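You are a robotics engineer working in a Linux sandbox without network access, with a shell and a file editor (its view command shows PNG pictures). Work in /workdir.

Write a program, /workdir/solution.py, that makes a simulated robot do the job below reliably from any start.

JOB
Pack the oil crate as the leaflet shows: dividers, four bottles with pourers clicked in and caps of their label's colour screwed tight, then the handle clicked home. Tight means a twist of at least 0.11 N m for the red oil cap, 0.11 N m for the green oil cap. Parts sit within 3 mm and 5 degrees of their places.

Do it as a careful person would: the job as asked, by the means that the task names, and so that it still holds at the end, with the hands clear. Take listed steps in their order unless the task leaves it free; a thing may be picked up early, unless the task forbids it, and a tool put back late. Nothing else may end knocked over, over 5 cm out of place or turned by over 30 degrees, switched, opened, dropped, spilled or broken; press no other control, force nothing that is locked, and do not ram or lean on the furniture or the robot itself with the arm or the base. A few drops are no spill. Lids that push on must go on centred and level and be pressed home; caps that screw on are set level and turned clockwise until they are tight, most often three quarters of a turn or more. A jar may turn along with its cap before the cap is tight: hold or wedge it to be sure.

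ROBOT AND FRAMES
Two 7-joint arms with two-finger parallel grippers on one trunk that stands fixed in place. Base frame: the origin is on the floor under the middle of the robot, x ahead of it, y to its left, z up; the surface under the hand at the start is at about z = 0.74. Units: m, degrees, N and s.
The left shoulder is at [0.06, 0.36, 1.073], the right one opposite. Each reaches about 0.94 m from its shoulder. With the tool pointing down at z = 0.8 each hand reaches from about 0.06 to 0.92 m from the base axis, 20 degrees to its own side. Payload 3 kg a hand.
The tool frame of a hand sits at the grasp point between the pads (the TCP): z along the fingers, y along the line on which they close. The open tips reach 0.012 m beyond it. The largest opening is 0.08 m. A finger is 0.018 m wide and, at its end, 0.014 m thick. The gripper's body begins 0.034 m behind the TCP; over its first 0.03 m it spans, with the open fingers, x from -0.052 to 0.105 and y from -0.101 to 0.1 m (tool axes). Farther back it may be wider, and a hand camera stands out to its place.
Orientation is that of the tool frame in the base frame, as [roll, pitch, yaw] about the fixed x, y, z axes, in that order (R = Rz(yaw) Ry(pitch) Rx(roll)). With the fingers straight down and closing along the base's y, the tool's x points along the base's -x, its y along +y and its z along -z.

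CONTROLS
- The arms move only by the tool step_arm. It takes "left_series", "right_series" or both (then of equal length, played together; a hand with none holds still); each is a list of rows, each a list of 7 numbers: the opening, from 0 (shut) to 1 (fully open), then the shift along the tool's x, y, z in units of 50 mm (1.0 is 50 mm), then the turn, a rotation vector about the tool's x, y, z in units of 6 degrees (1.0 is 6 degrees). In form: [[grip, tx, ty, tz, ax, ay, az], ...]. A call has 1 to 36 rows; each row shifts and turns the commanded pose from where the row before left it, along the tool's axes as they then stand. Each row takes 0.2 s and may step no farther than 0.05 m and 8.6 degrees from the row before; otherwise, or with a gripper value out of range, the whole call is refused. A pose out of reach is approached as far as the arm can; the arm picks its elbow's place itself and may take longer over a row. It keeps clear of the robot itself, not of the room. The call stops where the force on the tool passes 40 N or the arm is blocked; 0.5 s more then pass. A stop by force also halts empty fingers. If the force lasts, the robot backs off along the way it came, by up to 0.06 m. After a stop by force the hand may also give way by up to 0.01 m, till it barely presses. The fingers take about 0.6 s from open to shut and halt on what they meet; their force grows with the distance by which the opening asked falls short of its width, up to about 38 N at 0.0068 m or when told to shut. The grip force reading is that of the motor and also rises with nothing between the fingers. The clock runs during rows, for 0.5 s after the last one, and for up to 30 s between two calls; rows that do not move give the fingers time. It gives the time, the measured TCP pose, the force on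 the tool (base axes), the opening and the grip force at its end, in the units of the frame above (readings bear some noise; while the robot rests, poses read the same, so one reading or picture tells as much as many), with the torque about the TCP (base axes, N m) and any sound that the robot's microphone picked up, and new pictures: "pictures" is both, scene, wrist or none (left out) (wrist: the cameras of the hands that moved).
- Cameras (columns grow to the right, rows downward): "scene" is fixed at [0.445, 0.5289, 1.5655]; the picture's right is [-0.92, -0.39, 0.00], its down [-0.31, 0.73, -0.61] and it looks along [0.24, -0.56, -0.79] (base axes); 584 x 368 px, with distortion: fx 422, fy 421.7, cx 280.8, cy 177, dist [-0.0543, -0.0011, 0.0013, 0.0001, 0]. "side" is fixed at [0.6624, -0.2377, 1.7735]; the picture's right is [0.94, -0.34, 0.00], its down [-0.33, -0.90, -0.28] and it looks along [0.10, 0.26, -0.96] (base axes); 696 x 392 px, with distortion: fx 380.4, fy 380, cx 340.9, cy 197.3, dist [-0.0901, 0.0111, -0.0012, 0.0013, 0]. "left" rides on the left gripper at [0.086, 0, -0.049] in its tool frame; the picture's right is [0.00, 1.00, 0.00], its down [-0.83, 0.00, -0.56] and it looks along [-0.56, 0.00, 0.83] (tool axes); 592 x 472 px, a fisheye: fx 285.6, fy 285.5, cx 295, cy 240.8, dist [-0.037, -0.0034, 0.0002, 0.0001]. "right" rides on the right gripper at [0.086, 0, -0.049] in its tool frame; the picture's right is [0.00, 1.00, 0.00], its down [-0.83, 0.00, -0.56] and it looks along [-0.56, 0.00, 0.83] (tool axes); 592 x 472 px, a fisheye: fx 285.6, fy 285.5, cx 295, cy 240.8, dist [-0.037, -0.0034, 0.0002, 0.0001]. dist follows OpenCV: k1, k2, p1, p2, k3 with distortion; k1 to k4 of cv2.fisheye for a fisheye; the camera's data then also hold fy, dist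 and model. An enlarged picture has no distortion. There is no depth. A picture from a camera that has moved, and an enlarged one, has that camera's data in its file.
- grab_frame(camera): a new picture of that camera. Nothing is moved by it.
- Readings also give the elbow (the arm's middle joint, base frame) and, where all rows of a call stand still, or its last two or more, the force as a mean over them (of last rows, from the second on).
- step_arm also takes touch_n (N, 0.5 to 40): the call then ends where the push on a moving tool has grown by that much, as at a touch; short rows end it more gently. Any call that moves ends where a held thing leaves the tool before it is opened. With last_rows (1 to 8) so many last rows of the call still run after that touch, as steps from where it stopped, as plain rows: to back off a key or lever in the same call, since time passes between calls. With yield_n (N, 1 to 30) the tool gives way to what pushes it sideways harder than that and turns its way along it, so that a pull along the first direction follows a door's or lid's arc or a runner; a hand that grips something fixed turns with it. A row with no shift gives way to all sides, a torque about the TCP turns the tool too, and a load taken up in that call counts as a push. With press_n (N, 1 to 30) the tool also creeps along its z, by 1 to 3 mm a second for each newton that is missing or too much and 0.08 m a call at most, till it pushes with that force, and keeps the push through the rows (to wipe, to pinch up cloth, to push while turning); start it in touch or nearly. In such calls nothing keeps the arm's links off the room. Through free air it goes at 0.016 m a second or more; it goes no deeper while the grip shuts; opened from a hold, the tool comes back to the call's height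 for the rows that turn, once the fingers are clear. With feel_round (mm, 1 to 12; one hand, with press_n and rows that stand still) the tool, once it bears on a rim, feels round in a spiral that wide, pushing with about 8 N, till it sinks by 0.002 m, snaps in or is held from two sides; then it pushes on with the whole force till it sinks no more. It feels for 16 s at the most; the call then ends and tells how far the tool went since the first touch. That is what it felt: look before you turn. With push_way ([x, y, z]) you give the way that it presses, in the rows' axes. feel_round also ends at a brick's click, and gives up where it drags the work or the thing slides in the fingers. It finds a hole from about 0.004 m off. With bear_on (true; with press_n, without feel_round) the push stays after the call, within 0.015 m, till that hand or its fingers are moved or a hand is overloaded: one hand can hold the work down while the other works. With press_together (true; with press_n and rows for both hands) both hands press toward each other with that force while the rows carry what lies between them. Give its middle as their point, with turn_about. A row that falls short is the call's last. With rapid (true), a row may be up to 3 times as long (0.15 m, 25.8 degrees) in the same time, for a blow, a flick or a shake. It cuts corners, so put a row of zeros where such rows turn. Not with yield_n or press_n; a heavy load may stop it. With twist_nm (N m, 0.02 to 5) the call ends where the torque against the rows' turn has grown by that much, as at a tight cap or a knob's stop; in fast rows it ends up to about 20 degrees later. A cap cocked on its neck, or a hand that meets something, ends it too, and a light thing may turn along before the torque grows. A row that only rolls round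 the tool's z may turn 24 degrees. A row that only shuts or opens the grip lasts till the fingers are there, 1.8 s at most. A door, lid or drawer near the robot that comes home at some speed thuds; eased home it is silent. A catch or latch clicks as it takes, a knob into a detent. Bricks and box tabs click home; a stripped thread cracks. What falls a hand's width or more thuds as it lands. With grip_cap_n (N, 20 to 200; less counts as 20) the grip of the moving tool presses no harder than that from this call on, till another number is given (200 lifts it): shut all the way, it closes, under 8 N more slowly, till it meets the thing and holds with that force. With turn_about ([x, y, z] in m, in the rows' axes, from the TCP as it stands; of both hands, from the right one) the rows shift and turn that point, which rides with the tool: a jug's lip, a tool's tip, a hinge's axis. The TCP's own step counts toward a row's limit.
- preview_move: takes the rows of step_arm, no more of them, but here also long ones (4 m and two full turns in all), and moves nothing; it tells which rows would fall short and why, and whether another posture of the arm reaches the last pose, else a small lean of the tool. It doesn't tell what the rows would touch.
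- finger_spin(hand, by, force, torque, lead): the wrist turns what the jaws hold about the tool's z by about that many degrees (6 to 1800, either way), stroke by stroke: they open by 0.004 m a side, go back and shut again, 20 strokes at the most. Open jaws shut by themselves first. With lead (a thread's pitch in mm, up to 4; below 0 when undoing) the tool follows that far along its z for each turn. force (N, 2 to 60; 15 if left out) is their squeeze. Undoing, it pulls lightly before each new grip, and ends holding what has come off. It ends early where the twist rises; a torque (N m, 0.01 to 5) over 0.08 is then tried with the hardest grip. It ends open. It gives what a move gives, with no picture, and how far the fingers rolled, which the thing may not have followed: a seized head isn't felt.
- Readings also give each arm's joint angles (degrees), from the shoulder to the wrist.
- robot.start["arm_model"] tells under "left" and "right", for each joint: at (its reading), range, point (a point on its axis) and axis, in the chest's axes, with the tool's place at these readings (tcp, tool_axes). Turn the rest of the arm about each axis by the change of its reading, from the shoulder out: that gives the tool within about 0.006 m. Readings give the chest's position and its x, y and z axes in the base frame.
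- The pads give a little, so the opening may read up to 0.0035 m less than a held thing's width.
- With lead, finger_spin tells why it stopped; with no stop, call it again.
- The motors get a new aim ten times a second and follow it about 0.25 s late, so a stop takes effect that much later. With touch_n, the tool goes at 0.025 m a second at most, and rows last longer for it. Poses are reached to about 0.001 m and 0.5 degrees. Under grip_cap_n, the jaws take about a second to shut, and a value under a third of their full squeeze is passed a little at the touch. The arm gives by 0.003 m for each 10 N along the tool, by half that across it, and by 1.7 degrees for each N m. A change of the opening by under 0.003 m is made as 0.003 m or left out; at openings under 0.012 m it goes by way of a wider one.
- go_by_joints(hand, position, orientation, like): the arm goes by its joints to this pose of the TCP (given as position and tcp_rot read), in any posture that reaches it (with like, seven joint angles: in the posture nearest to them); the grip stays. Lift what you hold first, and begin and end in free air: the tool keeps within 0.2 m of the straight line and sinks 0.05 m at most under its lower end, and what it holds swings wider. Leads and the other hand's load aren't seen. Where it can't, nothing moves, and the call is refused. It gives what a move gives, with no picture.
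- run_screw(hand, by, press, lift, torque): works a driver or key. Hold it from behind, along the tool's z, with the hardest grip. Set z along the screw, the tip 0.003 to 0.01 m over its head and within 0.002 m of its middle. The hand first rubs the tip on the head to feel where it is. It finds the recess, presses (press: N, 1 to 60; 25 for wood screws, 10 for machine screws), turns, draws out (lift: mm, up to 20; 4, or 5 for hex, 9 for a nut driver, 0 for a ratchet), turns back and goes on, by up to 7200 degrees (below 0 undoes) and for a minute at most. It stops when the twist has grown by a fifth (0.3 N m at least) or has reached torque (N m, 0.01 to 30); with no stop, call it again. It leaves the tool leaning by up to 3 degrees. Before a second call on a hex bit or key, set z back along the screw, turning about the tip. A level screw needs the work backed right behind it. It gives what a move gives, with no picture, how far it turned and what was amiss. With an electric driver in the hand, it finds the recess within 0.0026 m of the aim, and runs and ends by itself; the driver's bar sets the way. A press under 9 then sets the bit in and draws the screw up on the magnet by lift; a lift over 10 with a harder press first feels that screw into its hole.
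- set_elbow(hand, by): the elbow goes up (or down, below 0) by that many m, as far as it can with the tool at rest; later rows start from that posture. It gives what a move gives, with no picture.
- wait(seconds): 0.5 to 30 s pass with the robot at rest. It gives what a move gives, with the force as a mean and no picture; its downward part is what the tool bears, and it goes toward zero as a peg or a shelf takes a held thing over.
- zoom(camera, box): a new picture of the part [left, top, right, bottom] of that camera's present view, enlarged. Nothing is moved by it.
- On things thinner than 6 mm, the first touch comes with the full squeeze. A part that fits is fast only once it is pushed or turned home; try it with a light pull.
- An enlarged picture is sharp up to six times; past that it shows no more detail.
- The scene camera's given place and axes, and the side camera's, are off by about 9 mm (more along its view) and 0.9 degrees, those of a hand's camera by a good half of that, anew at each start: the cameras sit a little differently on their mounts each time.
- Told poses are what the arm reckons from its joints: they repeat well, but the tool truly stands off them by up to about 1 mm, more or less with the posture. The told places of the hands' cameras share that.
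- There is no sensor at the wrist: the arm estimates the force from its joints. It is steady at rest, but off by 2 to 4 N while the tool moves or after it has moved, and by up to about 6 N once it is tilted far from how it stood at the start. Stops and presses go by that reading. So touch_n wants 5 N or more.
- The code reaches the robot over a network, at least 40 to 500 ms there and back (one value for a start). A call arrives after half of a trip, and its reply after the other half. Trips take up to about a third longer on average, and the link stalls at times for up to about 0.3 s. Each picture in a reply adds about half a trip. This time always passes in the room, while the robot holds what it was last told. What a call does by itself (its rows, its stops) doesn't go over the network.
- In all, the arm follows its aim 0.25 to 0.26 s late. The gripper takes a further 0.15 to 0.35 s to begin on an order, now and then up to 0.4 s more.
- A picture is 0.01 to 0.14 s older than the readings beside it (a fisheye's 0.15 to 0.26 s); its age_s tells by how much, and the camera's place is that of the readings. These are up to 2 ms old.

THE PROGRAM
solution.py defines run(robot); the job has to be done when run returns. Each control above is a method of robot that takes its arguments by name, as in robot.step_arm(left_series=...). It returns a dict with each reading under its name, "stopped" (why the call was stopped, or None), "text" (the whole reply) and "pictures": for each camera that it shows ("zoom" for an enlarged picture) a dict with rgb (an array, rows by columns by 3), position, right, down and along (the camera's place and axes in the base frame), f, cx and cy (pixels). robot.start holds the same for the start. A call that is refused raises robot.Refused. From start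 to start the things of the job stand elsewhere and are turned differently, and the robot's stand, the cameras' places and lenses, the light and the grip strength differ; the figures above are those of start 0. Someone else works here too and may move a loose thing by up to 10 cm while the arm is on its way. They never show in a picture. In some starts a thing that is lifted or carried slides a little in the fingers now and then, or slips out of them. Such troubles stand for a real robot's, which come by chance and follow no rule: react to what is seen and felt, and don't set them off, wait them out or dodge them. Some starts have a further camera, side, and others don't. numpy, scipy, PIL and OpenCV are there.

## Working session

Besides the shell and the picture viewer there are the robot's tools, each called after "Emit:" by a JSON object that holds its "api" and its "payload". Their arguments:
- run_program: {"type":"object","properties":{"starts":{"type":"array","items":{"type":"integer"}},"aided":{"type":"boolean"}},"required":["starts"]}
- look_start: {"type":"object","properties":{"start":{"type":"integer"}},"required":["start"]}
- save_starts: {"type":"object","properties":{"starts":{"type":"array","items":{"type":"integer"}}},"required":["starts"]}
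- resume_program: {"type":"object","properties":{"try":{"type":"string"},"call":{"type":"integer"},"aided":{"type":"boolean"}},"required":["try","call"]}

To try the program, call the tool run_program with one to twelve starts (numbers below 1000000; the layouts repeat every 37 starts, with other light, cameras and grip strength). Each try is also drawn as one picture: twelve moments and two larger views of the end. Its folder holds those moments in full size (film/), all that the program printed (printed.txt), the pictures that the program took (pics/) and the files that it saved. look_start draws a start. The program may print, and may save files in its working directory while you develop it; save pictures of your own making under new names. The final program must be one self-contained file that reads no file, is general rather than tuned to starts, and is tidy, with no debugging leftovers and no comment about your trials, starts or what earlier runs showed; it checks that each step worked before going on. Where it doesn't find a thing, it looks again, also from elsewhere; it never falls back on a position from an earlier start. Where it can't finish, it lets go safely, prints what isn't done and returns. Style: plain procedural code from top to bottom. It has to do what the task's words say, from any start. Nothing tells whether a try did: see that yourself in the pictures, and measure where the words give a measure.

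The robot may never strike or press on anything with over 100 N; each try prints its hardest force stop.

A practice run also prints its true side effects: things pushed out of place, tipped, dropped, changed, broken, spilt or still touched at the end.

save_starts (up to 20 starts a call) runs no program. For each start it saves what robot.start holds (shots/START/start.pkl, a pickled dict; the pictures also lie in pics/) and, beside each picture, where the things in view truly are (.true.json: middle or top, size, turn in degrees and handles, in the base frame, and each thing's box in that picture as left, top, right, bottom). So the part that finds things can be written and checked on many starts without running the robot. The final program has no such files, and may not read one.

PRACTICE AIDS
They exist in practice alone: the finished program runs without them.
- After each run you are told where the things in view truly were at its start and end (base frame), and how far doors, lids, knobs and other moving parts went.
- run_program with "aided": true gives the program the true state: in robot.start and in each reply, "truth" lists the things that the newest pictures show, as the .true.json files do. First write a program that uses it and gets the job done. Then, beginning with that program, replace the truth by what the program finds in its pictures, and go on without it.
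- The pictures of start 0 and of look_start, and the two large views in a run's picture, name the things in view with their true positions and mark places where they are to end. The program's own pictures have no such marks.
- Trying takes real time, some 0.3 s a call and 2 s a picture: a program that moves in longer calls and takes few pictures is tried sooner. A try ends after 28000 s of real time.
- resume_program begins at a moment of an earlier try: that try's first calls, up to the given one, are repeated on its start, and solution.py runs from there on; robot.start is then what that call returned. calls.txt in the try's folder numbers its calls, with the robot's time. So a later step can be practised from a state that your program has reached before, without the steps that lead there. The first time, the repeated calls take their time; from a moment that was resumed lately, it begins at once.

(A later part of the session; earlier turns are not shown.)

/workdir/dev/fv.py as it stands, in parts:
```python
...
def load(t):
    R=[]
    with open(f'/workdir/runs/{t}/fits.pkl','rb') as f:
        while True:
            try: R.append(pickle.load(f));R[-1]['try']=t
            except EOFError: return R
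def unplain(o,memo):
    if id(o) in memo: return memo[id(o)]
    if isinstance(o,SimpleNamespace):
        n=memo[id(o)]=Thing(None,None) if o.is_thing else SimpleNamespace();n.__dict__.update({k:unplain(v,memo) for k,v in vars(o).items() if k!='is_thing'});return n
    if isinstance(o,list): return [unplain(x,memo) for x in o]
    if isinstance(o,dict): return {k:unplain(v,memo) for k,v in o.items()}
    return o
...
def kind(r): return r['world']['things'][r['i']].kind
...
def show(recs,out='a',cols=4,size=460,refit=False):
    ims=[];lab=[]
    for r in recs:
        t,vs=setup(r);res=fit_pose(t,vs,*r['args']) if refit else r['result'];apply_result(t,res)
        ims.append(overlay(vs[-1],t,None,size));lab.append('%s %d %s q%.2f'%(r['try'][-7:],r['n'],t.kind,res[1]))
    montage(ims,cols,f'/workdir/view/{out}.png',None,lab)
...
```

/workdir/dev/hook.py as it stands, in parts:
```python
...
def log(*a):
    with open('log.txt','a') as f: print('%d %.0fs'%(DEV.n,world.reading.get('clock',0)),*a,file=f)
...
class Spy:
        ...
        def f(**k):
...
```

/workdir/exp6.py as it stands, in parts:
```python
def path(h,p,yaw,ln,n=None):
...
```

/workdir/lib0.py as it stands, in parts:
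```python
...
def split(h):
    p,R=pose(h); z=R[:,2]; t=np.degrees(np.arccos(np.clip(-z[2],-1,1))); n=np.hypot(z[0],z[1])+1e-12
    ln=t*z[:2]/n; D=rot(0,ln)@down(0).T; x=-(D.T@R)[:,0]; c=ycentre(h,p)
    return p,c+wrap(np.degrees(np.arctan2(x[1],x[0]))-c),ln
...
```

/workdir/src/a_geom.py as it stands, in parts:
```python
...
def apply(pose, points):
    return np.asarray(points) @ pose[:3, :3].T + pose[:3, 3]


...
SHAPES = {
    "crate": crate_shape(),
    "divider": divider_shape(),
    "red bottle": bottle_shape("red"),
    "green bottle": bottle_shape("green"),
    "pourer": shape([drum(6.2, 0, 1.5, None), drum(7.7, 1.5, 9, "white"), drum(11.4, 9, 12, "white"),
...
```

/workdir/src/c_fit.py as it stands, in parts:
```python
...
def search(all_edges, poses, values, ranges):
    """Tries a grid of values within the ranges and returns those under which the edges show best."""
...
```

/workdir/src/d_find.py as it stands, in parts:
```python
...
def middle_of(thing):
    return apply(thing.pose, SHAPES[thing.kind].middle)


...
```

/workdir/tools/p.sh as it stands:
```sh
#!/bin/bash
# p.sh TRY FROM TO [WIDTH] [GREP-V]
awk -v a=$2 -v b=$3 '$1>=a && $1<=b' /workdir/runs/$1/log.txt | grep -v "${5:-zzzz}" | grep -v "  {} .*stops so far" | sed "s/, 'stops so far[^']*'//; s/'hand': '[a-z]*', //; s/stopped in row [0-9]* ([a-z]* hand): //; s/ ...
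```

```bash
cd /workdir && python tools/sm.py 033; tools/p.sh 033_start26 0 40 200
```

```text
033_start18 1181s: 7 STOCK missing [] [('pourer', [0.622, 0.402, 0.751], 112)] | 10 INSPECT pourer [0.623, 0.401, 0.751] q 0.41 err [-0.1 0.9 0.7] yaw 0.0 tilt 112.0/112 | 23 INSPECT pourer [0.575, 0.439, 0.751] q 0.30 err [0.4 0.6 0.4] yaw 0.0 tilt 64.0/63 | 36 INSPECT pourer [0.583, 0.437, 0.752] q 0.29 err [-0. -0.2 0.5] yaw 0.0 tilt 0.0/0 | 80 HOME divider False [-3.5 3.7 2.4] ([0.69, 0.005], 44.0) | 346 EASE red cap False h 12.6 wiggles [] | 351 EASE red cap False h 12.5 wiggles [] | 356 EASE red cap False h 12.7 wiggles [] | 365 HOME red cap False [1. 0.3 9.4] ([0.692, 0.005], 45.0) | 414 VERDICT 14 []
033_start19 1094s: 34 EASE divider True h 0.2 wiggles ['0.8535>2.3'] | 85 EASE green bottle True h 2.1 wiggles ['0.9247>1.6'] | 246 TROUBLE the red cap isn't where it was | 321 TROUBLE the red cap isn't where it was | 342 EASE red cap False h 12.9 wiggles [] | 399 VERDICT 17 []
033_start21 956s: 54 HOME divider False [-0.4 -1.4 3.5] ([0.667, 0.049], -12.0) | 65 TROUBLE the divider isn't fast in its place | 364 grip handle True q 0.24 n 300 change [1.5 0.1 8.1] [-0.3 -0. 0.1] err [-1.2 0.2 -2. ] yaw -0.4 tilt 0.4/0 | 370 EASE handle True h -1.0 wiggles ['0.9548>3.0'] | 382 VERDICT 15 []
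033_start22 931s: 365 VERDICT 15 []
033_start23 1031s: 36 cannot reach right hand would fall short: row 17, 18, 19, 20, 21, 22, 23, 24 (row 17: the arm would meet the other arm; short by 0.027 m and 0.0 degre | 37 cannot reach right hand would fall short: row 17, 18, 19, 20, 21, 22, 23, 24 (row 17: the arm would meet the other arm; short by 0.027 m and 0.0 degre | 38 cannot reach right hand would fall short: row 9, 10, 11, 12, 13, 14, 15, 16, 17, 18, 19, 20 (row 9: the arm would meet the other arm; short by 0.066 m | 330 EASE green cap False h 15.3 wiggles [] | 410 VERDICT 15 []
033_start24 1020s: 40 TROUBLE the divider isn't seen in its place | 191 TRUTH pourer None off by [-58. -52. -1.] tilt 0 | 192 TROUBLE the pourer isn't where it was | 195 TRUTH pourer None off by [-66. -59. -1.] tilt 0 | 301 HOME red cap False [ 0.1 -0.6 8.9] ([0.66, -0.026], 123.0) | 393 VERDICT 15 []
033_start25 1262s: 7 STOCK missing [] [('pourer', [0.523, 0.017, 0.751], 112)] | 10 INSPECT pourer [0.523, 0.017, 0.751] q 0.36 err [0.4 0.2 0.7] yaw 0.0 tilt 112.0/112 | 23 INSPECT pourer [0.524, -0.002, 0.751] q 0.38 err [ 0.7 -0.3 0.4] yaw 0.0 tilt 64.0/64 | 36 INSPECT pourer [0.523, 0.007, 0.752] q 0.30 err [0.3 0.6 0.5] yaw 0.0 tilt 0.0/0 | 65 TRUTH divider left off by [ -0. -1. -13.] tilt 1 | 66 TRUTH divider left off by [ 0. -1. -14.] tilt 1 | 73 EASE divider False h 12.3 wiggles ['0.8082>-0.2'] | 75 TRUTH divider left off by [ -1. -0. -13.] tilt 0 | 82 EASE divider False h 11.9 wiggles ['0.8081>0.2'] | 83 TROUBLE the divider won't go in | 87 EASE divider False h 12.6 wiggles ['0.8050>0.2'] | 108 EASE divider False h 56.7 wiggles ['0.8531>0.8'] | 115 EASE divider False h 53.9 wiggles ['0.8506>0.7'] | 116 TROUBLE the divider won't go in | 118 EASE divider False h 27.3 wiggles [] | 123 TRUTH crate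 None off by [ 0. 12. -1.] tilt 0 | 141 EASE divider True h -0.8 wiggles ['0.8533>1.7'] | 186 grip red bottle True q 0.70 n 362 change [0.1 0.1 0.9] [ 0.1 0.6 -4.5] err [0.6 0.9 1.4] yaw -0.2 tilt 0.6/0 | 356 HOME green cap False [ 0.8 0.7 10.1] ([0.674, -0.025], -154 | 426 HOME red cap False [-0. 0. 10.] ([0.673, -0.026], -152.0) | 483 VERDICT 16 []
033_start26 831s: 14 TROUBLE the crate slipped out of the right hand | 18 TRUTH crate None off by [ 11. -5. -20.] tilt 0 | 22 STOCK missing ['crate'] [('crate', [0.639, -0.096, 0.793], 0)] | 27 STOCK missing ['crate'] [('crate', [0.639, -0.096, 0.793], 0)] | 32 STOCK missing ['crate'] [('crate', [0.639, -0.097, 0.793], 0)] | 37 STOCK missing ['crate'] [('crate', [0.639, -0.096, 0.793], 0)] | 37 TROUBLE can't find: crate | 44 STOCK missing ['crate'] [('crate', [0.639, -0.096, 0.793], 0)] | 49 STOCK missing ['crate'] [('crate', [0.639, -0.096, 0.793], 0)] | 54 STOCK missing ['crate'] [('crate', [0.639, -0.096, 0.793], 0)] | 59 STOCK missing ['crate'] [('crate', [0.639, -0.096, 0.793], 0)] | 59 TROUBLE can't find: crate | 66 STOCK missing ['crate'] [('crate', [0.639, -0.096, 0.793], 0)] | 71 STOCK missing ['crate'] [('crate', [0.639, -0.096, 0.793], 0)] | 76 STOCK missing ['crate'] [('crate', [0.639, -0.097, 0.793], 0)] | 81 STOCK missing ['crate'] [('crate', [0.639, -0.096, 0.793], 0)] | 81 TROUBLE can't find: crate | 88 STOCK missing ['crate'] [('crate', [0.639, -0.096, 0.793], 0)] | 93 STOCK missing ['crate'] [('crate', [0.639, -0.096, 0.793], 0)] | 98 STOCK missing ['crate'] [('crate', [0.639, -0.096, 0.793], 0)] | 103 STOCK missing ['crate'] [('crate', [0.639, -0.096, 0.793], 0)] | 103 TROUBLE can't find: crate | 110 STOCK missing ['crate'] [('crate', [0.639, -0.096, 0.793], 0)] | 115 STOCK missing ['crate'] [('crate', [0.639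, -0.096, 0.793], 0)] | 120 STOCK missing ['crate'] [('crate', [0.639, -0.096, 0.793], 0)] | 125 STOCK missing ['crate'] [('crate', [0.639, -0.096, 0.793], 0)] | 125 TROUBLE can't find: crate | 132 STOCK missing ['crate'] [('crate', [0.639, -0.096, 0.793], 0)] | 137 STOCK missing ['crate'] [('crate', [0.639, -0.096, 0.793], 0)] | 142 STOCK missing ['crate'] [('crate', [0.639, -0.097, 0.793], 0)] | 147 STOCK missing ['crate'] [('crate', [0.639, -0.097, 0.793], 0)] | 147 TROUBLE can't find: crate | 154 STOCK missing ['crate'] [('crate', [0.639, -0.096, 0.793], 0)] | 159 STOCK missing ['crate'] [('crate', [0.639, -0.096, 0.793], 0)] | 164 STOCK missing ['crate'] [('crate', [0.639, -0.097, 0.793], 0)] | 169 STOCK missing ['crate'] [('crate', [0.639, -0.096, 0.793], 0)] | 169 TROUBLE can't find: crate | 177 VERDICT 16 ['divider OUT', 'divider OUT', 'red bottle OUT', 'red bottle OUT', 'green bottle OUT', 'green bottle OUT', 'pourer OUT', 'red cap OUT', 'po
033_start27 971s: 7 STOCK missing [] [('pourer', [0.637, 0.349, 0.751], 112)] | 10 INSPECT pourer [0.637, 0.348, 0.751] q 0.45 err [0.4 0.1 0.7] yaw 0.0 tilt 112.0/112 | 23 INSPECT pourer [0.535, 0.385, 0.751] q 0.27 err [-0.4 -0.1 0.4] yaw 0.0 tilt 64.0/63 | 36 INSPECT pourer [0.525, 0.386, 0.752] q 0.38 err [ 0.1 -0.5 0.5] yaw 0.0 tilt 0.0/0 | 86 grip red bottle True q 0.68 n 364 change [-0.3 0.1 3.7] [0.4 0.2 0.7] err [-0.2 -0.2 0.4] yaw -0.8 tilt 0.5/0 | 224 EASE pourer True h 1.4 wiggles ['0.9006>0.4'] | 361 EASE handle True h 1.6 wiggles ['0.9469>3.3'] | 373 VERDICT 16 []
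033_start5 1012s: 21 EASE divider True h 0.6 wiggles ['0.8516>1.4'] | 66 grip red bottle True q 0.69 n 348 change [0.1 0. 3.4] [-0.3 0.2 6.7] err [0.4 0.6 0.3] yaw 0.7 tilt 0.3/0 | 232 EASE green cap False h 14.9 wiggles [] | 273 EASE red cap False h 13.4 wiggles [] | 322 HOME green cap False [ 0.7 -0.1 9.4] ([0.651, 0.003], 105.0 | 353 grip handle True q 0.18 n 280 change [-0.5 0.2 -1. ] [4.5 0.4 0. ] err [ 0.4 0.6 -1.2] yaw 0.4 tilt 4.7/4 | 370 VERDICT 17 []
7 20s STOCK missing [] []
7 20s STATE stage 0 cpu 38
7 20s TAKE right crate [0.72, -0.182, 0.798] yaw 46 lean 0 -> table [0.65, -0.152, 0.798] yaw 46 lean 0 cost 0.0
9 61s locate crate True q 0.80 n 321 moved [ 0.2 -0.2 0.3] err [-0.4 0.8 0.3] yaw -0.0 tilt 0.0/0
11 65s r {t: 8} [0.72, -0.1822, 0.7984] [180.0, 0.0, -133.9] F [-0.7, 0.5, 1.6] w 0.025 []
12 66s width 0.009
14 70s r {} [0.6502, -0.1504, 0.8182] [-179.8, 0.1, -133.9] F [-2.3, 0.0, 2.2] w 0.0 ['the held thing left the tool']
14 70s TROUBLE the crate slipped out of the right hand
18 79s TRUTH crate None off by [ 11. -5. -20.] tilt 0
22 94s locate crate False q 0.30 n 1600 moved [0. 0. 0.] err [-11. 4.6 20.1] yaw 9.1 tilt 0.2/0
22 94s locate crate False q 0.31 n 1600 moved [0. 0. 0.] err [-1.3 0.7 20.1] yaw 0.5 tilt 0.0/0
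22 94s STOCK missing ['crate'] [('crate', [0.639, -0.096, 0.793], 0)]
27 120s locate crate False q 0.31 n 1585 moved [0. 0. 0.] err [-1.3 0.7 20.1] yaw 0.5 tilt 0.0/0
27 120s locate crate False q 0.31 n 1585 moved [0. 0. 0.] err [-0.9 0.9 20.1] yaw 0.5 tilt 0.0/0
27 120s STOCK missing ['crate'] [('crate', [0.639, -0.096, 0.793], 0)]
32 146s locate crate False q 0.32 n 1591 moved [0. 0. 0.] err [-0.9 0.9 20.1] yaw 0.5 tilt 0.0/0
32 146s locate crate False q 0.32 n 1590 moved [0. 0. 0.] err [-1.2 0.5 20.1] yaw 0.5 tilt 0.0/0
32 146s STOCK missing ['crate'] [('crate', [0.639, -0.097, 0.793], 0)]
37 173s locate crate False q 0.35 n 1594 moved [0. 0. 0.] err [-1.2 0.5 20.1] yaw 0.5 tilt 0.0/0
37 173s locate crate False q 0.35 n 1583 moved [0. 0. 0.] err [-1. 0.7 20.1] yaw 0.4 tilt 0.0/0
37 173s STOCK missing ['crate'] [('crate', [0.639, -0.096, 0.793], 0)]
37 173s TROUBLE can't find: crate
```

```bash
cd /workdir && tools/p.sh 033_start25 56 145 190 | grep -v "locate crate" | cut -c1-200 | head -90
```

```text
56 153s l {t: 6} [0.5787, 0.2445, 0.8663] [-179.6, 0.3, 113.6] F [1.6, 0.8, -1.9] w 0.0258 ['TOUCH']
59 157s locate green bottle True q 0.78 n 169 moved [ 0.1 -1. 0.5] err [0.6 0.2 0.5] yaw -1.2 tilt 0.0/0
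59 157s STATE stage 0 cpu 41
59 157s TAKE left divider [0.746, 0.185, 0.792] yaw -90 lean 1 -> seat [0.672, -0.037, 0.796] yaw -155 lean 0 cost 1.1
60 160s locate divider True q 0.78 n 142 moved [-0.6 -0.1 0.1] err [ 0.5 -0.1 0.2] yaw -0.0 tilt 0.5/0
62 163s l {t: 8} [0.7452, 0.1853, 0.7928] [179.5, 0.2, 89.9] F [1.8, 1.6, 0.7] w 0.0227 []
63 164s width 0.0048
65 169s TRUTH divider left off by [ -0. -1. -13.] tilt 1
66 171s TRUTH divider left off by [ 0. -1. -14.] tilt 1
68 173s l {t: 8} [0.6713, -0.038, 0.8577] [180.0, 0.0, 25.2] F [1.8, 1.9, 0.4] w 0.0045 []
71 179s l {t: 6} [0.6719, -0.038, 0.8083] [179.9, 0.0, 25.2] F [4.0, 2.2, 0.7] w 0.0045 ['TOUCH']
73 185s EASE divider False h 12.3 wiggles ['0.8082>-0.2']
75 189s TRUTH divider left off by [ -1. -0. -13.] tilt 0
77 191s l {t: 8} [0.671, -0.0368, 0.8577] [179.9, 0.0, 25.1] F [0.8, 0.1, -0.5] w 0.0045 []
80 197s l {t: 6} [0.671, -0.0369, 0.8081] [179.8, 0.0, 25.1] F [4.4, 1.2, 2.0] w 0.0045 ['TOUCH']
82 203s EASE divider False h 11.9 wiggles ['0.8081>0.2']
83 205s TROUBLE the divider won't go in
85 210s l {t: 8} [0.746, 0.1849, 0.807] [179.7, -0.2, 89.7] F [2.3, 0.3, 0.1] w 0.0045 []
87 217s EASE divider False h 12.6 wiggles ['0.8050>0.2']
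96 243s STOCK missing [] []
96 243s STATE stage 0 cpu 48
96 243s TAKE left divider [0.746, 0.184, 0.792] yaw -90 lean 1 -> seat [0.671, -0.037, 0.795] yaw -155 lean 0 cost 1.1
98 259s locate divider True q 0.76 n 142 moved [-1.4 -1.5 0.1] err [ 0.5 -1. 0.1] yaw -0.5 tilt 0.9/0
100 262s l {t: 8} [0.7477, 0.1833, 0.7925] [-179.0, 0.0, 89.3] F [1.1, 1.6, 0.8] w 0.023 []
101 264s width 0.0048
106 273s l {t: 8} [0.6723, -0.0366, 0.8575] [-180.0, -0.1, 24.6] F [2.6, -1.4, 1.1] w 0.0048 []
108 280s EASE divider False h 56.7 wiggles ['0.8531>0.8']
112 285s l {t: 8} [0.6716, -0.0377, 0.8583] [-179.8, 0.0, 24.3] F [1.9, 0.8, 0.4] w 0.0048 []
115 292s EASE divider False h 53.9 wiggles ['0.8506>0.7']
116 293s TROUBLE the divider won't go in
118 299s l {t: 8} [0.7483, 0.183, 0.8194] [-179.3, -0.1, 89.1] F [1.0, -0.4, 1.2] w 0.0039 ['TOUCH']
118 299s EASE divider False h 27.3 wiggles []
123 311s TRUTH crate None off by [ 0. 12. -1.] tilt 0
127 325s STOCK missing [] []
127 325s STATE stage 0 cpu 55
127 325s TAKE left divider [0.746, 0.179, 0.792] yaw -90 lean 1 -> seat [0.671, -0.025, 0.795] yaw -154 lean 0 cost 1.1
129 341s locate divider True q 0.68 n 142 moved [-0.4 -0.2 0. ] err [ 0.6 -0.1 0.1] yaw 0.2 tilt 0.9/0
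131 344s l {t: 8} [0.7442, 0.1777, 0.7925] [179.5, -0.1, 90.1] F [3.0, -1.4, 1.5] w 0.023 []
132 345s width 0.0048
137 354s l {t: 8} [0.6719, -0.0258, 0.8585] [-179.7, 0.2, 26.2] F [1.2, 1.9, 0.3] w 0.0048 []
141 366s l {t: 6} [0.6719, -0.0258, 0.7954] [180.0, 0.1, 26.0] F [1.4, 0.8, -0.1] w 0.0048 ['TOUCH']
141 366s EASE divider True h -0.8 wiggles ['0.8533>1.7']
145 369s locate divider True q 0.74 n 224 moved [-0.1 -0.2 -0.1] err [ 0. -0.2 1. ] yaw 0.3 tilt 0.0/0
145 369s HOME divider True [-0.1 -0.2 0. ] ([0.672, -0.025], -154.0)
145 369s STATE stage 1 cpu 56
145 369s TAKE left divider [0.791, 0.157, 0.792] yaw -90 lean 1 -> seat [0.685, -0.05, 0.796] yaw -64 lean 0 cost 2.1
```

```bash
cd /workdir && tools/p.sh 033_start25 340 375 260 | cut -c1-260; echo; tools/p.sh 033_start24 285 303 260 | cut -c1-260
```

```text
341 786s locate crate True q 0.78 n 116 moved [-0. 0. -0.] err [0. 0.2 0. ] yaw 0.0 tilt 0.0/0
341 786s locate red cap True q 0.80 n 134 moved [-0.4 0.8 0.4] err [-0.5 0.8 0.4] yaw 0.0 tilt 0.0/0
341 786s HOME red cap True [-0.4 0.8 0. ] ([0.674, -0.025], -154.0)
341 786s STATE stage 4 cpu 77
341 786s TAKE right green cap [0.524, -0.356, 0.772] yaw 90 lean 0 -> seat [0.662, -0.061, 0.891] yaw 73 lean 0 cost 0.5
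343 792s locate green cap True q 0.87 n 66 moved [0.4 0.8 0. ] err [-0.1 1. 0. ] yaw 0.0 tilt 0.0/0
345 796s r {t: 8} [0.5261, -0.355, 0.7716] [179.8, 0.2, -89.7] F [1.6, -1.3, 1.1] w 0.0482 []
346 798s width 0.0314
348 803s locate crate True q 0.81 n 265 moved [-0. -0. -0.1] err [ 0. 0.1 -0.1] yaw -0.3 tilt 0.0/0
349 805s locate crate True q 0.84 n 266 moved [-0.3 0.4 -0.1] err [-0.3 0.5 -0.2] yaw -0.2 tilt 0.0/0
350 805s grip green cap True q 0.30 n 128 change [-1.2 0.2 0. ] [-0. 1.6 -0. ] err [-0.6 1.9 -0.8] yaw 0.0 tilt 1.7/0
350 805s locate pourer True q 0.78 n 202 moved [ 0.1 -0.5 0. ] err [-0.6 0.2 0.3] yaw 0.0 tilt 0.0/0
352 811s r {t: 6} [0.6623, -0.0617, 0.8999] [-180.0, 1.9, -107.6] F [-0.4, 0.2, 0.5] w 0.0314 ['TOUCH']
352 811s EASE green cap True h 9.1 wiggles []
356 816s locate crate True q 0.84 n 264 moved [ 0. 0. -0.1] err [-0. 0.3 -0.4] yaw -0.2 tilt 0.0/0
356 816s locate green cap True q 0.73 n 132 moved [0.8 0.7 1. ] err [-0.6 0.8 0.7] yaw 0.0 tilt 0.0/0
356 816s HOME green cap False [ 0.8 0.7 10.1] ([0.674, -0.025], -154.0)
356 816s STATE stage 4 cpu 80
356 816s TAKE right green cap [0.662, -0.06, 0.901] yaw 72 lean 0 -> seat [0.662, -0.061, 0.891] yaw 72 lean 0 cost 0.1
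358 818s locate green cap True q 0.72 n 66 moved [ 0.4 0.1 -0. ] err [-0.1 0.8 0.7] yaw 0.0 tilt 0.0/0
360 822s r {t: 8} [0.6623, -0.0608, 0.9] [-179.8, -0.1, -107.6] F [-0.3, -0.6, 0.9] w 0.0482 []
361 824s width 0.0311
362 826s r {'press_n': 5} [0.6626, -0.0603, 0.9002] [-180.0, -0.3, -135.2] F [-2.4, -0.8, 3.5] w 0.0311 []
363 891s r finger_spin {'by': 930, 'torque': 0.28, 'lead': 3} [0.662, -0.0598, 0.8923] [-179.2, -0.9, -165.7] F [0.6, -0.9, -0.7] w 0.0484 T [0.18, 0.03, -0.04] ['fingers rolled: 930.0', 'strokes: 7']
367 905s r {'press_n': 20, 'twist_nm': 0.28} [0.664, -0.0603, 0.8912] [-179.9, 0.4, -157.4] F [-3.3, -3.0, 21.8] w 0.0308 T [0.26, 0.04, -0.03] []
372 918s r {'press_n': 20, 'twist_nm': 0.28} [0.6634, -0.0603, 0.8904] [-179.8, 0.2, -90.7] F [0.7, 0.6, 0.6] w 0.0305 T [0.12, 0.24, -0.09] ['the torque grew by the amount asked']
374 921s r {'press_n': 20, 'twist_nm': 0.28} [0.6641, -0.0596, 0.8902] [180.0, 0.1, -90.4] F [-1.9, -3.5, 1.4] w 0.0305 T [0.18, 0.23, -0.12] ['the torque grew by the amount asked']

286 703s locate crate True q 0.84 n 215 moved [-0. -0. -0.] err [-0.1 0.1 -0. ] yaw -0.1 tilt 0.0/0
286 703s locate red cap True q 0.74 n 134 moved [ 0.4 0.3 -0.2] err [ 1.5 0.1 -0.2] yaw 0.0 tilt 0.0/0
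286 703s HOME red cap True [0.4 0.3 0. ] ([0.66, -0.026], 123.0)
286 703s STATE stage 4 cpu 73
286 703s TAKE left red cap [0.619, -0.191, 0.772] yaw -60 lean 0 -> seat [0.623, -0.017, 0.891] yaw -12 lean 0 cost 1.4
288 708s locate red cap True q 0.80 n 67 moved [1.5 0.4 0.1] err [ 0.7 -0.3 0.1] yaw 0.0 tilt 0.0/0
290 711s l {t: 8} [0.6206, -0.1901, 0.7716] [-179.9, 0.0, 119.8] F [-0.7, -1.6, -1.0] w 0.0481 []
291 713s width 0.0313
293 717s locate crate True q 0.83 n 259 moved [-0.3 -0.6 0.4] err [-0.4 -0.5 0.3] yaw -0.3 tilt 0.0/0
294 719s locate crate True q 0.84 n 266 moved [0. 0.3 0.2] err [-0.4 -0.2 0.6] yaw -0.2 tilt 0.0/0
295 719s grip red cap True q 0.19 n 120 change [-1.2 0. -0. ] [-0.5 1.3 -0. ] err [ 1. 0.5 -0.3] yaw 0.0 tilt 1.2/0
295 719s locate pourer True q 0.79 n 190 moved [ 0.8 -1.4 0. ] err [-0. 0.9 1.1] yaw 0.0 tilt 0.0/0
297 725s l {t: 6} [0.6227, -0.0182, 0.8996] [-179.6, 1.7, 167.6] F [1.8, -2.5, -0.2] w 0.0313 ['TOUCH']
297 725s EASE red cap True h 8.0 wiggles []
301 729s locate crate True q 0.80 n 265 moved [ 0. -0. -0.1] err [-0.6 0. 0.4] yaw -0.1 tilt 0.0/0
301 729s locate red cap True q 0.74 n 134 moved [ 0.1 -0.6 0.9] err [0.9 0.5 0.4] yaw 0.0 tilt 0.0/0
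301 729s HOME red cap False [ 0.1 -0.6 8.9] ([0.66, -0.026], 123.0)
301 729s STATE stage 4 cpu 76
301 729s TAKE left red cap [0.623, -0.019, 0.9] yaw -102 lean 0 -> seat [0.623, -0.018, 0.891] yaw -102 lean 0 cost 0.8
303 734s locate red cap True q 0.63 n 67 moved [ 0.1 -0.6 -0.1] err [ 1. -0.1 0.3] yaw 0.0 tilt 0.0/0
```

```bash
cd /workdir && tools/p.sh 033_start25 96 128 190 | cut -c1-170; ls runs/033_start25/pics | grep png | sed -n 40,70p | tr '\n' ' '
```

```text
96 243s STOCK missing [] []
96 243s STATE stage 0 cpu 48
96 243s TAKE left divider [0.746, 0.184, 0.792] yaw -90 lean 1 -> seat [0.671, -0.037, 0.795] yaw -155 lean 0 cost 1.1
98 259s locate divider True q 0.76 n 142 moved [-1.4 -1.5 0.1] err [ 0.5 -1. 0.1] yaw -0.5 tilt 0.9/0
100 262s l {t: 8} [0.7477, 0.1833, 0.7925] [-179.0, 0.0, 89.3] F [1.1, 1.6, 0.8] w 0.023 []
101 264s width 0.0048
103 268s locate crate True q 0.79 n 378 moved [0.4 0.8 1. ] err [0.9 0.5 1. ] yaw -0.2 tilt 0.0/0
104 270s locate crate True q 0.76 n 385 moved [-0. -0.1 -0.4] err [0.9 0.4 0.6] yaw -0.3 tilt 0.0/0
106 273s l {t: 8} [0.6723, -0.0366, 0.8575] [-180.0, -0.1, 24.6] F [2.6, -1.4, 1.1] w 0.0048 []
108 280s EASE divider False h 56.7 wiggles ['0.8531>0.8']
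110 282s locate crate True q 0.79 n 374 moved [-0.4 -0.8 0.4] err [0.6 0.6 1. ] yaw -0.2 tilt 0.0/0
112 285s l {t: 8} [0.6716, -0.0377, 0.8583] [-179.8, 0.0, 24.3] F [1.9, 0.8, 0.4] w 0.0048 []
115 292s EASE divider False h 53.9 wiggles ['0.8506>0.7']
116 293s TROUBLE the divider won't go in
118 299s l {t: 8} [0.7483, 0.183, 0.8194] [-179.3, -0.1, 89.1] F [1.0, -0.4, 1.2] w 0.0039 ['TOUCH']
118 299s EASE divider False h 27.3 wiggles []
123 311s TRUTH crate None off by [ 0. 12. -1.] tilt 0
127 325s STOCK missing [] []
127 325s STATE stage 0 cpu 55
127 325s TAKE left divider [0.746, 0.179, 0.792] yaw -90 lean 1 -> seat [0.671, -0.025, 0.795] yaw -154 lean 0 cost 1.1
117_left.png 117_right.png 118_left.png 118_right.png 119_left.png 119_right.png 120_left.png 120_right.png 123_left.png 129_left.png 130_left.png 137_left.png 151_left.png 151_right.png 153_left.png 153_right.png 154_left.png 154_right.png 155_left.png 155_right.png 156_left.png 156_right.png 159_left.png 164_left.png 165_left.png 175_left.png 176_zoom.png 177_left.png 183_left.png 184_left.png 193_left.png 
```

```bash
cd /workdir && ls runs/033_start25/pics | grep png | sort -n | tr '\n' ' ' | cut -c1-1500; sed -n 100,121p runs/033_start25/calls.txt | cut -c1-200; python - <<'EOF'
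import pickle,sys
sys.path.insert(0,'dev')
R=[]
with open('runs/033_start25/fits.pkl','rb') as f:
    while True:
        try: R.append(pickle.load(f))
        except EOFError: break
for r in R:
    if 59<r['n']<146: print(r['n'],[(t['name'][:9],t['centre'],t['yaw'],t['tilt']) for t in r['truth'] if 'crate' in t['name'][-5:] or 'divider' in t['name']])
EOF
```

```text
000_left.png 000_right.png 000_scene.png 000_side.png 003_left.png 003_right.png 004_left.png 004_right.png 006_left.png 006_right.png 007_left.png 007_right.png 009_left.png 009_right.png 012_left.png 013_left.png 016_left.png 018_zoom.png 024_left.png 029_left.png 031_left.png 034_left.png 035_zoom.png 041_left.png 046_left.png 048_left.png 049_left.png 055_left.png 060_left.png 063_left.png 069_left.png 070_zoom.png 076_left.png 077_left.png 083_left.png 084_left.png 095_left.png 115_left.png 115_right.png 117_left.png 117_right.png 118_left.png 118_right.png 119_left.png 119_right.png 120_left.png 120_right.png 123_left.png 129_left.png 130_left.png 137_left.png 151_left.png 151_right.png 153_left.png 153_right.png 154_left.png 154_right.png 155_left.png 155_right.png 156_left.png 156_right.png 159_left.png 164_left.png 165_left.png 175_left.png 176_zoom.png 177_left.png 183_left.png 184_left.png 193_left.png 194_zoom.png 195_left.png 200_left.png 201_left.png 202_zoom.png 211_left.png 212_zoom.png 213_left.png 218_left.png 220_left.png 221_zoom.png 229_left.png 230_zoom.png 234_right.png 235_right.png 240_right.png 241_right.png 242_zoom.png 251_right.png 252_zoom.png 253_right.png 258_right.png 259_right.png 260_zoom.png 269_right.png 270_zoom.png 271_right.png 272_zoom.png 277_right.png 278_right.png 280_zoom.png 290_right.png 291_zoom.png 292_right.png 293_zoom.png 298_right.png 300_right.png 301_zoom.png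 311_right.png 312_zoom.png 313_right.png 314_zoom.png 319_right
100 262.5 s step_arm
101 263.8 s step_arm
102 264.9 s step_arm
103 268.4 s step_arm
104 270.5 s step_arm
105 271.7 s step_arm
106 273.0 s step_arm
107 274.3 s step_arm
108 279.6 s step_arm
109 280.6 s step_arm
110 282.3 s step_arm
111 283.5 s step_arm
112 284.6 s step_arm
113 286.0 s step_arm
114 287.1 s step_arm
115 292.4 s step_arm
116 293.3 s step_arm
117 296.9 s step_arm
118 298.9 s step_arm
119 300.5 s step_arm
120 301.9 s step_arm
121 304.4 s step_arm
60 [('oil gift ', [0.671, -0.038, 0.773], -155.0, 0), ('slotted d', [0.745, 0.185, 0.773], -90.0, 0), ('slotted d', [0.79, 0.185, 0.773], -90.0, 180)]
65 [('oil gift ', [0.671, -0.038, 0.773], -155.0, 0), ('slotted d', [0.671, -0.038, 0.852], -155.0, 1), ('slotted d', [0.79, 0.185, 0.773], -90.0, 180)]
66 [('oil gift ', [0.671, -0.038, 0.773], -155.0, 0), ('slotted d', [0.672, -0.038, 0.833], -155.0, 1), ('slotted d', [0.79, 0.185, 0.773], -90.0, 180)]
75 [('oil gift ', [0.671, -0.037, 0.773], -155.0, 0), ('slotted d', [0.67, -0.037, 0.834], -155.0, 0), ('slotted d', [0.79, 0.185, 0.773], -90.0, 180)]
98 [('oil gift ', [0.67, -0.037, 0.773], -155.0, 0), ('slotted d', [0.745, 0.184, 0.773], -90.0, 0), ('slotted d', [0.79, 0.185, 0.773], -90.0, 180)]
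103 [('oil gift ', [0.67, -0.037, 0.773], -155.0, 0), ('slotted d', [0.672, -0.037, 0.863], -155.0, 0), ('slotted d', [0.79, 0.185, 0.773], -90.0, 180)]
104 [('oil gift ', [0.67, -0.037, 0.773], -155.0, 0), ('slotted d', [0.673, -0.036, 0.846], -155.0, 0), ('slotted d', [0.79, 0.185, 0.773], -90.0, 180)]
110 [('oil gift ', [0.67, -0.038, 0.773], -155.0, 0), ('slotted d', [0.672, -0.036, 0.846], -156.0, 1), ('slotted d', [0.79, 0.185, 0.773], -90.0, 180)]
129 [('oil gift ', [0.671, -0.025, 0.773], -154.0, 0), ('slotted d', [0.745, 0.179, 0.773], -90.0, 0), ('slotted d', [0.79, 0.185, 0.773], -90.0, 180)]
134 [('oil gift ', [0.671, -0.025, 0.773], -154.0, 0), ('slotted d', [0.673, -0.026, 0.863], -154.0, 0), ('slotted d', [0.79, 0.185, 0.773], -90.0, 180)]
135 [('oil gift ', [0.671, -0.025, 0.773], -154.0, 0), ('slotted d', [0.673, -0.025, 0.847], -154.0, 0), ('slotted d', [0.79, 0.185, 0.773], -90.0, 180)]
145 [('oil gift ', [0.672, -0.025, 0.773], -154.0, 0), ('slotted d', [0.673, -0.025, 0.776], -154.0, 0), ('slotted d', [0.79, 0.185, 0.773], -90.0, 180)]
145 [('oil gift ', [0.672, -0.025, 0.773], -154.0, 0), ('slotted d', [0.673, -0.025, 0.776], -154.0, 0), ('slotted d', [0.79, 0.185, 0.773], -90.0, 180)]
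```

```bash
cd /workdir/dev && cat > t22.py <<'EOF'
"""divider errors at pick and at insertion, in the tool's axes (mm)"""
from fv import *
for tr in sorted(sum([glob.glob('/workdir/runs/%s_*'%a) for a in sys.argv[1:]],[])):
    tr=tr.split('/')[-1]
    R=load(tr);out=[]
    for r in R:
        w=unplain(r['world'],{});t=w['things'][r['i']];h=r['views'][0][1];tool=w['aim'][h]
        hd=[x for x in w['things'] if x.holder and x.kind=='divider']
        def tru(k,p): return min([x for x in r['truth'] if x['name']==k],key=lambda x:np.linalg.norm(x['centre']-p))
        if t.kind=='divider' and not t.holder and not t.seat and len(r['views'])==1:
            p=apply(r['result'][0],SHAPES['divider'].middle);p0=middle_of(t);x=tru('slotted divider',p)
            out.append('\n   %d pick prior %s fit %s'%(r['n'],((p0-x['centre'])@tool[:3,:2]*1e3).round(1),((p-x['centre'])@tool[:3,:2]*1e3).round(1)))
        if t.kind=='crate' and hd and tool[2,3]<.875:
            p=apply(r['result'][0],SHAPES['crate'].middle);x=tru('oil gift crate',p);d=hd[0];y=tru('slotted divider',middle_of(d))
            e=(p-x['centre'])@tool[:3,:2]*1e3;f=(middle_of(d)-y['centre'])@tool[:3,:2]*1e3
            out.append('| %d crate %s held %s net %s'%(r['n'],e.round(1),f.round(1),(e-f).round(1)))
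    print(tr,*out)
EOF
python t22.py 033
```

```text
033_start18 
   49 pick prior [0.4 0.1] fit [0.4 0.5] | 55 crate [1.2 0.2] held [-0.  0.] net [1.2 0.2] 
   65 pick prior [0.7 0.9] fit [-0.1  0.7] | 71 crate [0.1 0.5] held [-0.9  0.9] net [ 1.1 -0.4]
033_start19 
   22 pick prior [0.1 0.1] fit [0.  0.2] | 28 crate [-0.6  0. ] held [-0.3  0.2] net [-0.3 -0.2] 
   39 pick prior [-0.3  0.2] fit [0.  0.1] | 45 crate [0.5 0.2] held [-0.7 -0.4] net [1.1 0.6]
033_start21 
   22 pick prior [0.4 0.5] fit [-0.6  0.1] | 28 crate [0.3 0.1] held [ 0.3 -0.4] net [-0.1  0.4] 
   39 pick prior [0.5 0.3] fit [-0.5 -0.2] | 45 crate [-0.2  0.1] held [-1.1 -0.1] net [0.9 0.2]
033_start22 
   33 pick prior [-1.   0.9] fit [-0.8  0.3] | 39 crate [-0.7  0.2] held [ 0.2 -0.2] net [-0.9  0.5] 
   49 pick prior [-1.   1.5] fit [-0.9  0.3] | 55 crate [-0.  -0.8] held [-0.4 -0.5] net [ 0.4 -0.2]
033_start23 
   53 pick prior [ 0.6 -0.6] fit [0.1 0.1] 
   78 pick prior [-0.2  0.9] fit [-0.4 -0.1] | 84 crate [ 0.1 -0.2] held [-0.1  0.3] net [ 0.2 -0.5] 
   94 pick prior [0.  1.4] fit [-0.2 -0.2] | 100 crate [0.2 0.7] held [-1.2 -0.1] net [1.3 0.9]
033_start24 
   9 pick prior [0.5 0.5] fit [-0.  0.] | 15 crate [-0.   0.7] held [-0.2  0.5] net [0.2 0.1] 
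   25 pick prior [0.2 1.3] fit [ 0.7 -0.3] | 31 crate [ 0.  -0.4] held [2.1 0.1] net [-2.1 -0.5]
033_start25 
   60 pick prior [0.1 1. ] fit [-0.1  0.5] | 66 crate [ 0.9 -0.1] held [ 0.3 -0.9] net [0.6 0.8] | 75 crate [0.4 0.1] held [0.9 0.4] net [-0.5 -0.2] 
   98 pick prior [0.5 1.2] fit [-1.   0.5] | 104 crate [1. 0.] held [-0.9  0.1] net [ 1.9 -0.1] | 110 crate [ 0.7 -0.3] held [-1.   0.6] net [ 1.7 -0.8] 
   129 pick prior [0.1 1.1] fit [-0.1  0.6] | 135 crate [ 0.8 -0.1] held [-1.2  0. ] net [ 2.  -0.2] 
   146 pick prior [0.1 1.9] fit [0.8 0.8] | 152 crate [0. 1.] held [0.1 0.3] net [-0.1  0.7]
033_start26
033_start27 
   47 pick prior [-0.5  0.1] fit [ 0.2 -0.2] | 53 crate [ 0.  -0.5] held [-0.4 -0. ] net [ 0.4 -0.5] 
   63 pick prior [-0.4 -0.2] fit [-0.1 -0. ] | 69 crate [-0.4 -0.6] held [ 0.5 -0.5] net [-0.8 -0.1]
033_start5 
   9 pick prior [-0.7 -0.5] fit [-0.5 -0.3] | 15 crate [ 0.2 -0.9] held [-0.1 -0.8] net [ 0.3 -0.1] 
   26 pick prior [-0.6 -0.1] fit [-0.9 -0.1] | 32 crate [0.3 0.1] held [ 0.1 -0.2] net [0.2 0.3]
```

```bash
cd /workdir && tools/p.sh 033_start19 243 247 190; tools/p.sh 033_start19 318 335 190 | grep -v crate; tools/p.sh 033_start24 37 41 190;  cd dev && python - <<'EOF'
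from fv import *
recs=[r for r in load('033_start19') if r['n'] in(246,321,332,333,334) and 'cap' in kind(r)]+[r for r in load('033_start24') if r['n']==40 and 'div' in kind(r)]+[r for r in load('033_start21') if r['n'] in (54,65) and 'div' in kind(r)]
show(recs,cols=4,size=380)
EOF
```

```text
244 550s locate crate True q 0.75 n 232 moved [-0.1 0. 0.3] err [-0.5 -0. -0.3] yaw -0.2 tilt 0.0/0
244 550s locate green cap True q 0.82 n 134 moved [-1. -1.2 -0.2] err [ 1.6 -0.2 -0.5] yaw 0.0 tilt 0.0/0
244 550s HOME green cap True [-1. -1.2 0. ] ([0.666, 0.015], -97.0)
244 550s STATE stage 4 cpu 60
244 550s TAKE left red cap [0.451, 0.175, 0.767] yaw -165 lean 0 -> seat [0.636, -0.008, 0.891] yaw -144 lean 0 cost 0.3
246 558s locate red cap False q 0.46 n 66 moved [0. 0. 0.] err [-0.2 -0. 0. ] yaw 0.0 tilt 0.0/0
246 558s TROUBLE the red cap isn't where it was
319 859s locate green cap True q 0.75 n 134 moved [-0.2 0.2 0.4] err [-0.6 0.5 -0.7] yaw 0.0 tilt 0.0/0
319 859s HOME green cap True [-0.2 0.2 0. ] ([0.664, 0.009], -93.0)
319 859s STATE stage 4 cpu 70
319 859s TAKE right red cap [0.45, 0.175, 0.767] yaw 180 lean 0 -> seat [0.639, 0.038, 0.89] yaw 132 lean 0 cost 0.6
321 864s locate red cap False q 0.48 n 66 moved [0. 0. 0.] err [-0.7 -0.2 0. ] yaw 0.0 tilt 0.0/0
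321 864s TROUBLE the red cap isn't where it was
328 892s STOCK missing [] []
328 892s STATE stage 4 cpu 73
328 892s TAKE left red cap [0.451, 0.175, 0.767] yaw -0 lean 0 -> seat [0.639, 0.038, 0.891] yaw -49 lean 0 cost 0.6
332 908s locate red cap True q 0.74 n 66 moved [1.7 0.5 0.1] err [1.3 0.4 0.1] yaw 0.0 tilt 0.0/0
335 912s l {t: 8} [0.4522, 0.1749, 0.7659] [-179.9, 0.0, -179.9] F [0.0, -0.9, 0.3] w 0.048 []
40 109s locate crate True q 0.80 n 276 moved [-1.5 -0.4 -0. ] err [ 0.3 -0. 0.1] yaw 0.2 tilt 0.0/0
40 109s locate divider False q 0.40 n 106 moved [0. 0. 0.] err [ 0.3 -0. 0.1] yaw -89.8 tilt 180.0/0
40 109s TROUBLE the divider isn't seen in its place
```

View /workdir/view/a.png

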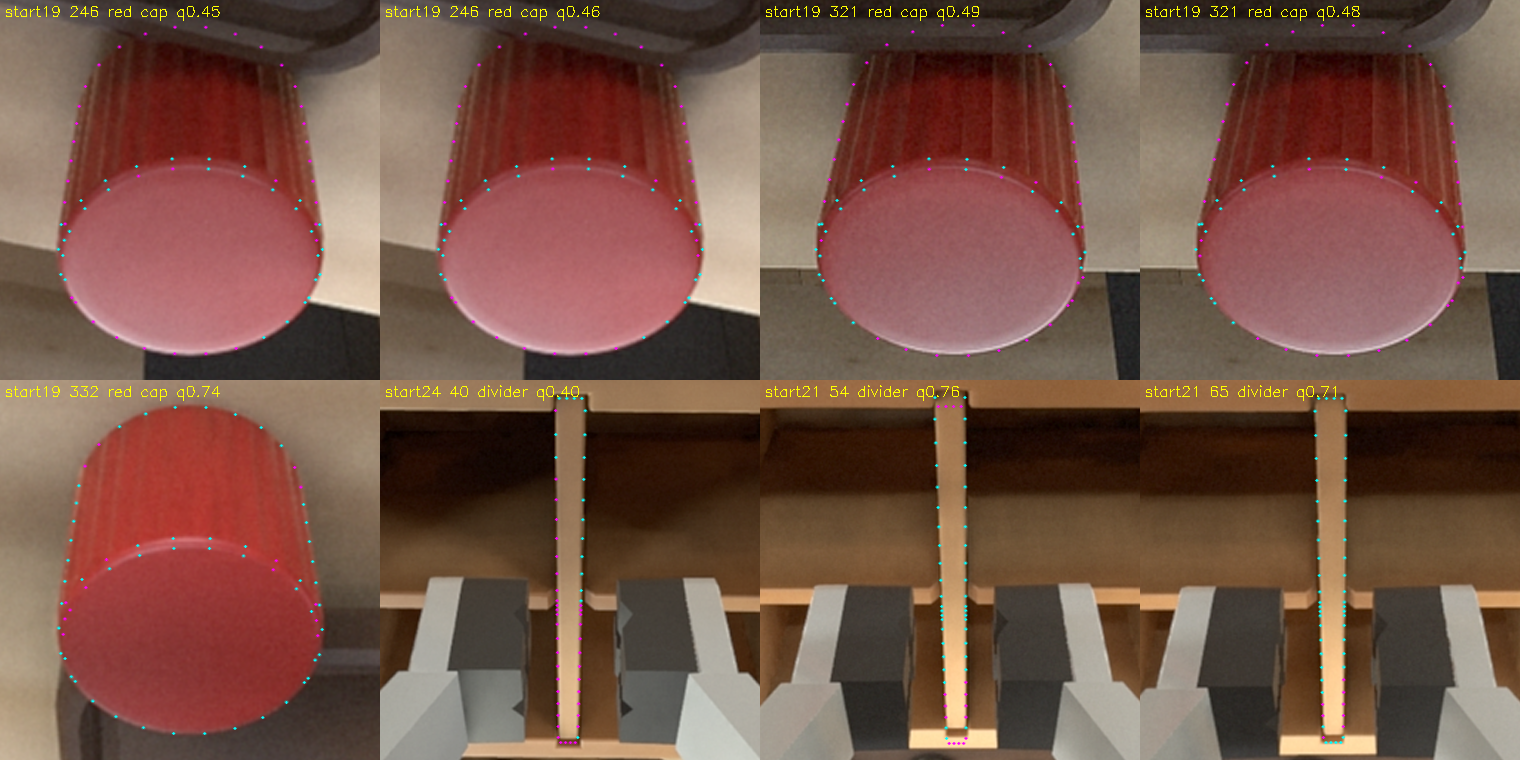

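```bash
cd /workdir && python - <<'EOF'
import re,glob,numpy as np,collections
Q=collections.defaultdict(list)
for f in sorted(glob.glob('runs/0[23][3-9]_*/log.txt')):
    if f[5:8]<'028': continue
    for l in open(f):
        m=re.search(r'locate (.*) (True|False) q (\S+) n (\d+) moved \[(.*?)\] err \[(.*?)\]',l)
        if not m: continue
        k=m[1].split()[-1];e=np.linalg.norm([float(x) for x in m[6].split()]);q=float(m[3])
        if m[2]=='False': print(f[5:16],l.split()[0],k,q,m[4],'err %.0f'%e)
        elif e<3: Q[k].append(q)
for k,v in Q.items(): print(k,len(v),np.percentile(v,[0,1,5,25,50]).round(2))
EOF
```

```text
028_start31 38 crate 0.2 337 err 93
028_start31 45 crate 0.17 1527 err 93
028_start5/ 305 crate 0.31 162 err 10
028_start5/ 326 crate 0.29 117 err 10
029_start15 9 crate 0.23 379 err 71
029_start15 16 crate 0.23 1589 err 71
029_start16 197 pourer 0.45 112 err 2
029_start16 207 pourer 0.51 112 err 2
029_start17 65 crate 0.07 328 err 61
029_start17 72 crate 0.15 1598 err 61
029_start6/ 119 crate 0.11 296 err 67
029_start6/ 126 crate 0.11 1381 err 67
033_start19 246 cap 0.46 66 err 0
033_start19 321 cap 0.48 66 err 1
033_start24 40 divider 0.4 106 err 0
033_start24 192 pourer 0.14 110 err 78
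033_start24 199 pourer 0.26 394 err 89
033_start26 22 crate 0.3 1600 err 23
033_start26 22 crate 0.31 1600 err 20
033_start26 27 crate 0.31 1585 err 20
033_start26 27 crate 0.31 1585 err 20
033_start26 32 crate 0.32 1591 err 20
033_start26 32 crate 0.32 1590 err 20
033_start26 37 crate 0.35 1594 err 20
033_start26 37 crate 0.35 1583 err 20
033_start26 44 crate 0.31 1600 err 20
033_start26 44 crate 0.3 1600 err 20
033_start26 49 crate 0.3 1584 err 20
033_start26 49 crate 0.3 1585 err 20
033_start26 54 crate 0.32 1591 err 20
033_start26 54 crate 0.32 1591 err 20
033_start26 59 crate 0.36 1583 err 20
033_start26 59 crate 0.37 1583 err 20
033_start26 66 crate 0.32 1600 err 20
033_start26 66 crate 0.31 1600 err 20
033_start26 71 crate 0.31 1584 err 20
033_start26 71 crate 0.31 1585 err 20
033_start26 76 crate 0.3 1591 err 20
033_start26 76 crate 0.3 1591 err 20
033_start26 81 crate 0.34 1598 err 20
033_start26 81 crate 0.35 1583 err 20
033_start26 88 crate 0.31 1600 err 20
033_start26 88 crate 0.31 1600 err 20
033_start26 93 crate 0.3 1585 err 20
033_start26 93 crate 0.3 1585 err 20
033_start26 98 crate 0.32 1592 err 20
033_start26 98 crate 0.32 1594 err 20
033_start26 103 crate 0.37 1583 err 20
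033_start26 103 crate 0.37 1584 err 20
033_start26 110 crate 0.31 1600 err 20
033_start26 110 crate 0.29 1600 err 20
033_start26 115 crate 0.32 1586 err 20
033_start26 115 crate 0.32 1585 err 20
033_start26 120 crate 0.3 1592 err 20
033_start26 120 crate 0.31 1592 err 20
033_start26 125 crate 0.34 1599 err 20
033_start26 125 crate 0.35 1587 err 20
033_start26 132 crate 0.3 1600 err 20
033_start26 132 crate 0.3 1600 err 20
033_start26 137 crate 0.31 1587 err 20
033_start26 137 crate 0.3 1585 err 20
033_start26 142 crate 0.3 1593 err 20
033_start26 142 crate 0.3 1600 err 20
033_start26 147 crate 0.34 1600 err 20
033_start26 147 crate 0.36 1589 err 20
033_start26 154 crate 0.31 1600 err 20
033_start26 154 crate 0.3 1600 err 20
033_start26 159 crate 0.32 1585 err 20
033_start26 159 crate 0.31 1578 err 20
033_start26 164 crate 0.28 1600 err 20
033_start26 164 crate 0.28 1598 err 20
033_start26 169 crate 0.35 1600 err 20
033_start26 169 crate 0.38 1590 err 20
bottle 269 [0.39 0.43 0.47 0.55 0.62]
divider 88 [0.5  0.52 0.64 0.71 0.78]
crate 904 [0.54 0.64 0.71 0.78 0.83]
pourer 307 [0.35 0.59 0.64 0.74 0.78]
cap 158 [0.52 0.56 0.59 0.7  0.76]
handle 34 [0.46 0.47 0.52 0.56 0.6 ]
```

```bash
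cd /workdir/dev && cat t13.py | head -40; python t13.py cap 033_start18 033_start19 033_start21 033_start22 033_start23 033_start24 033_start25 033_start27 033_start5 2>&1 | tail -62 | cut -c1-150
```

```text
"""cap attempts: the aim error at each attempt (truth), in tool axes, and its outcome"""
from fv import *
import re
def tru(r,kind,m):
    c=[x for x in r['truth'] if 'tray' not in x['name'] and kind_of(x)==kind]
    return min(c,key=lambda x:np.linalg.norm(x['centre']-m))
if __name__=='__main__':
  fam=sys.argv[1];rows=[]
  for tr in sys.argv[2:]:
    R=load(tr);L=open(f'/workdir/runs/{tr}/log.txt').read()
    E=[(int(a),b,float(c)) for a,b,c in re.findall(r'^(\d+) \d+s\s+EASE [a-z ]*'+fam+r' (\w+) h (\S+)',L,re.M)]
    last=-9
    for n,ok,h in E:
        m=max(r['n'] for r in R if r['n']<n and held(r));first=m-last>6;last=n
        g=[r for r in R if r['n']==m and held(r)][0];p=[r for r in R if r['n']==m and not held(r) and kind(r)!='crate']
        if not p: continue
        p=max(p,key=lambda r:r['result'][1]);t,vs=setup(g);T=vs[0].tool;Rm=T[:3,:3]
        P=T@g['result'][0];mid=apply(P,SHAPES[t.kind].middle);x=tru(g,t.kind,mid);e1=mid-x['centre']
        mid=apply(p['result'][0],SHAPES[kind(p)].middle);y=tru(p,kind(p),mid);e2=mid-y['centre']
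        print(tr[-7:],n,ok,h,vs[0].hand[0],'first' if first else '     ','held',(e1@Rm*1e3).round(1),'t%.1f/%d q%.2f'%(tilt_of(P),x['tilt'],g['result'][1]),'seat',(e2@Rm*1e3).round(1),'q%.2f'%p['result'][1],'diff',((e1-e2)@Rm*1e3).round(1)) if first and len(sys.argv)<6 else 0
        if first: rows.append(np.r_[e1@Rm*1e3,e2@Rm*1e3,(e1-e2)@Rm*1e3,ok=='True'])
  v=np.array(rows);print(len(v),v.mean(0).round(2),v.std(0).round(2),sep='\n')
36
[-0.76  0.23 -0.14 -0.05  0.28 -0.23 -0.7  -0.05  0.09  0.86]
[1.01 0.51 1.14 0.53 0.44 0.59 1.09 0.48 1.14 0.35]
```

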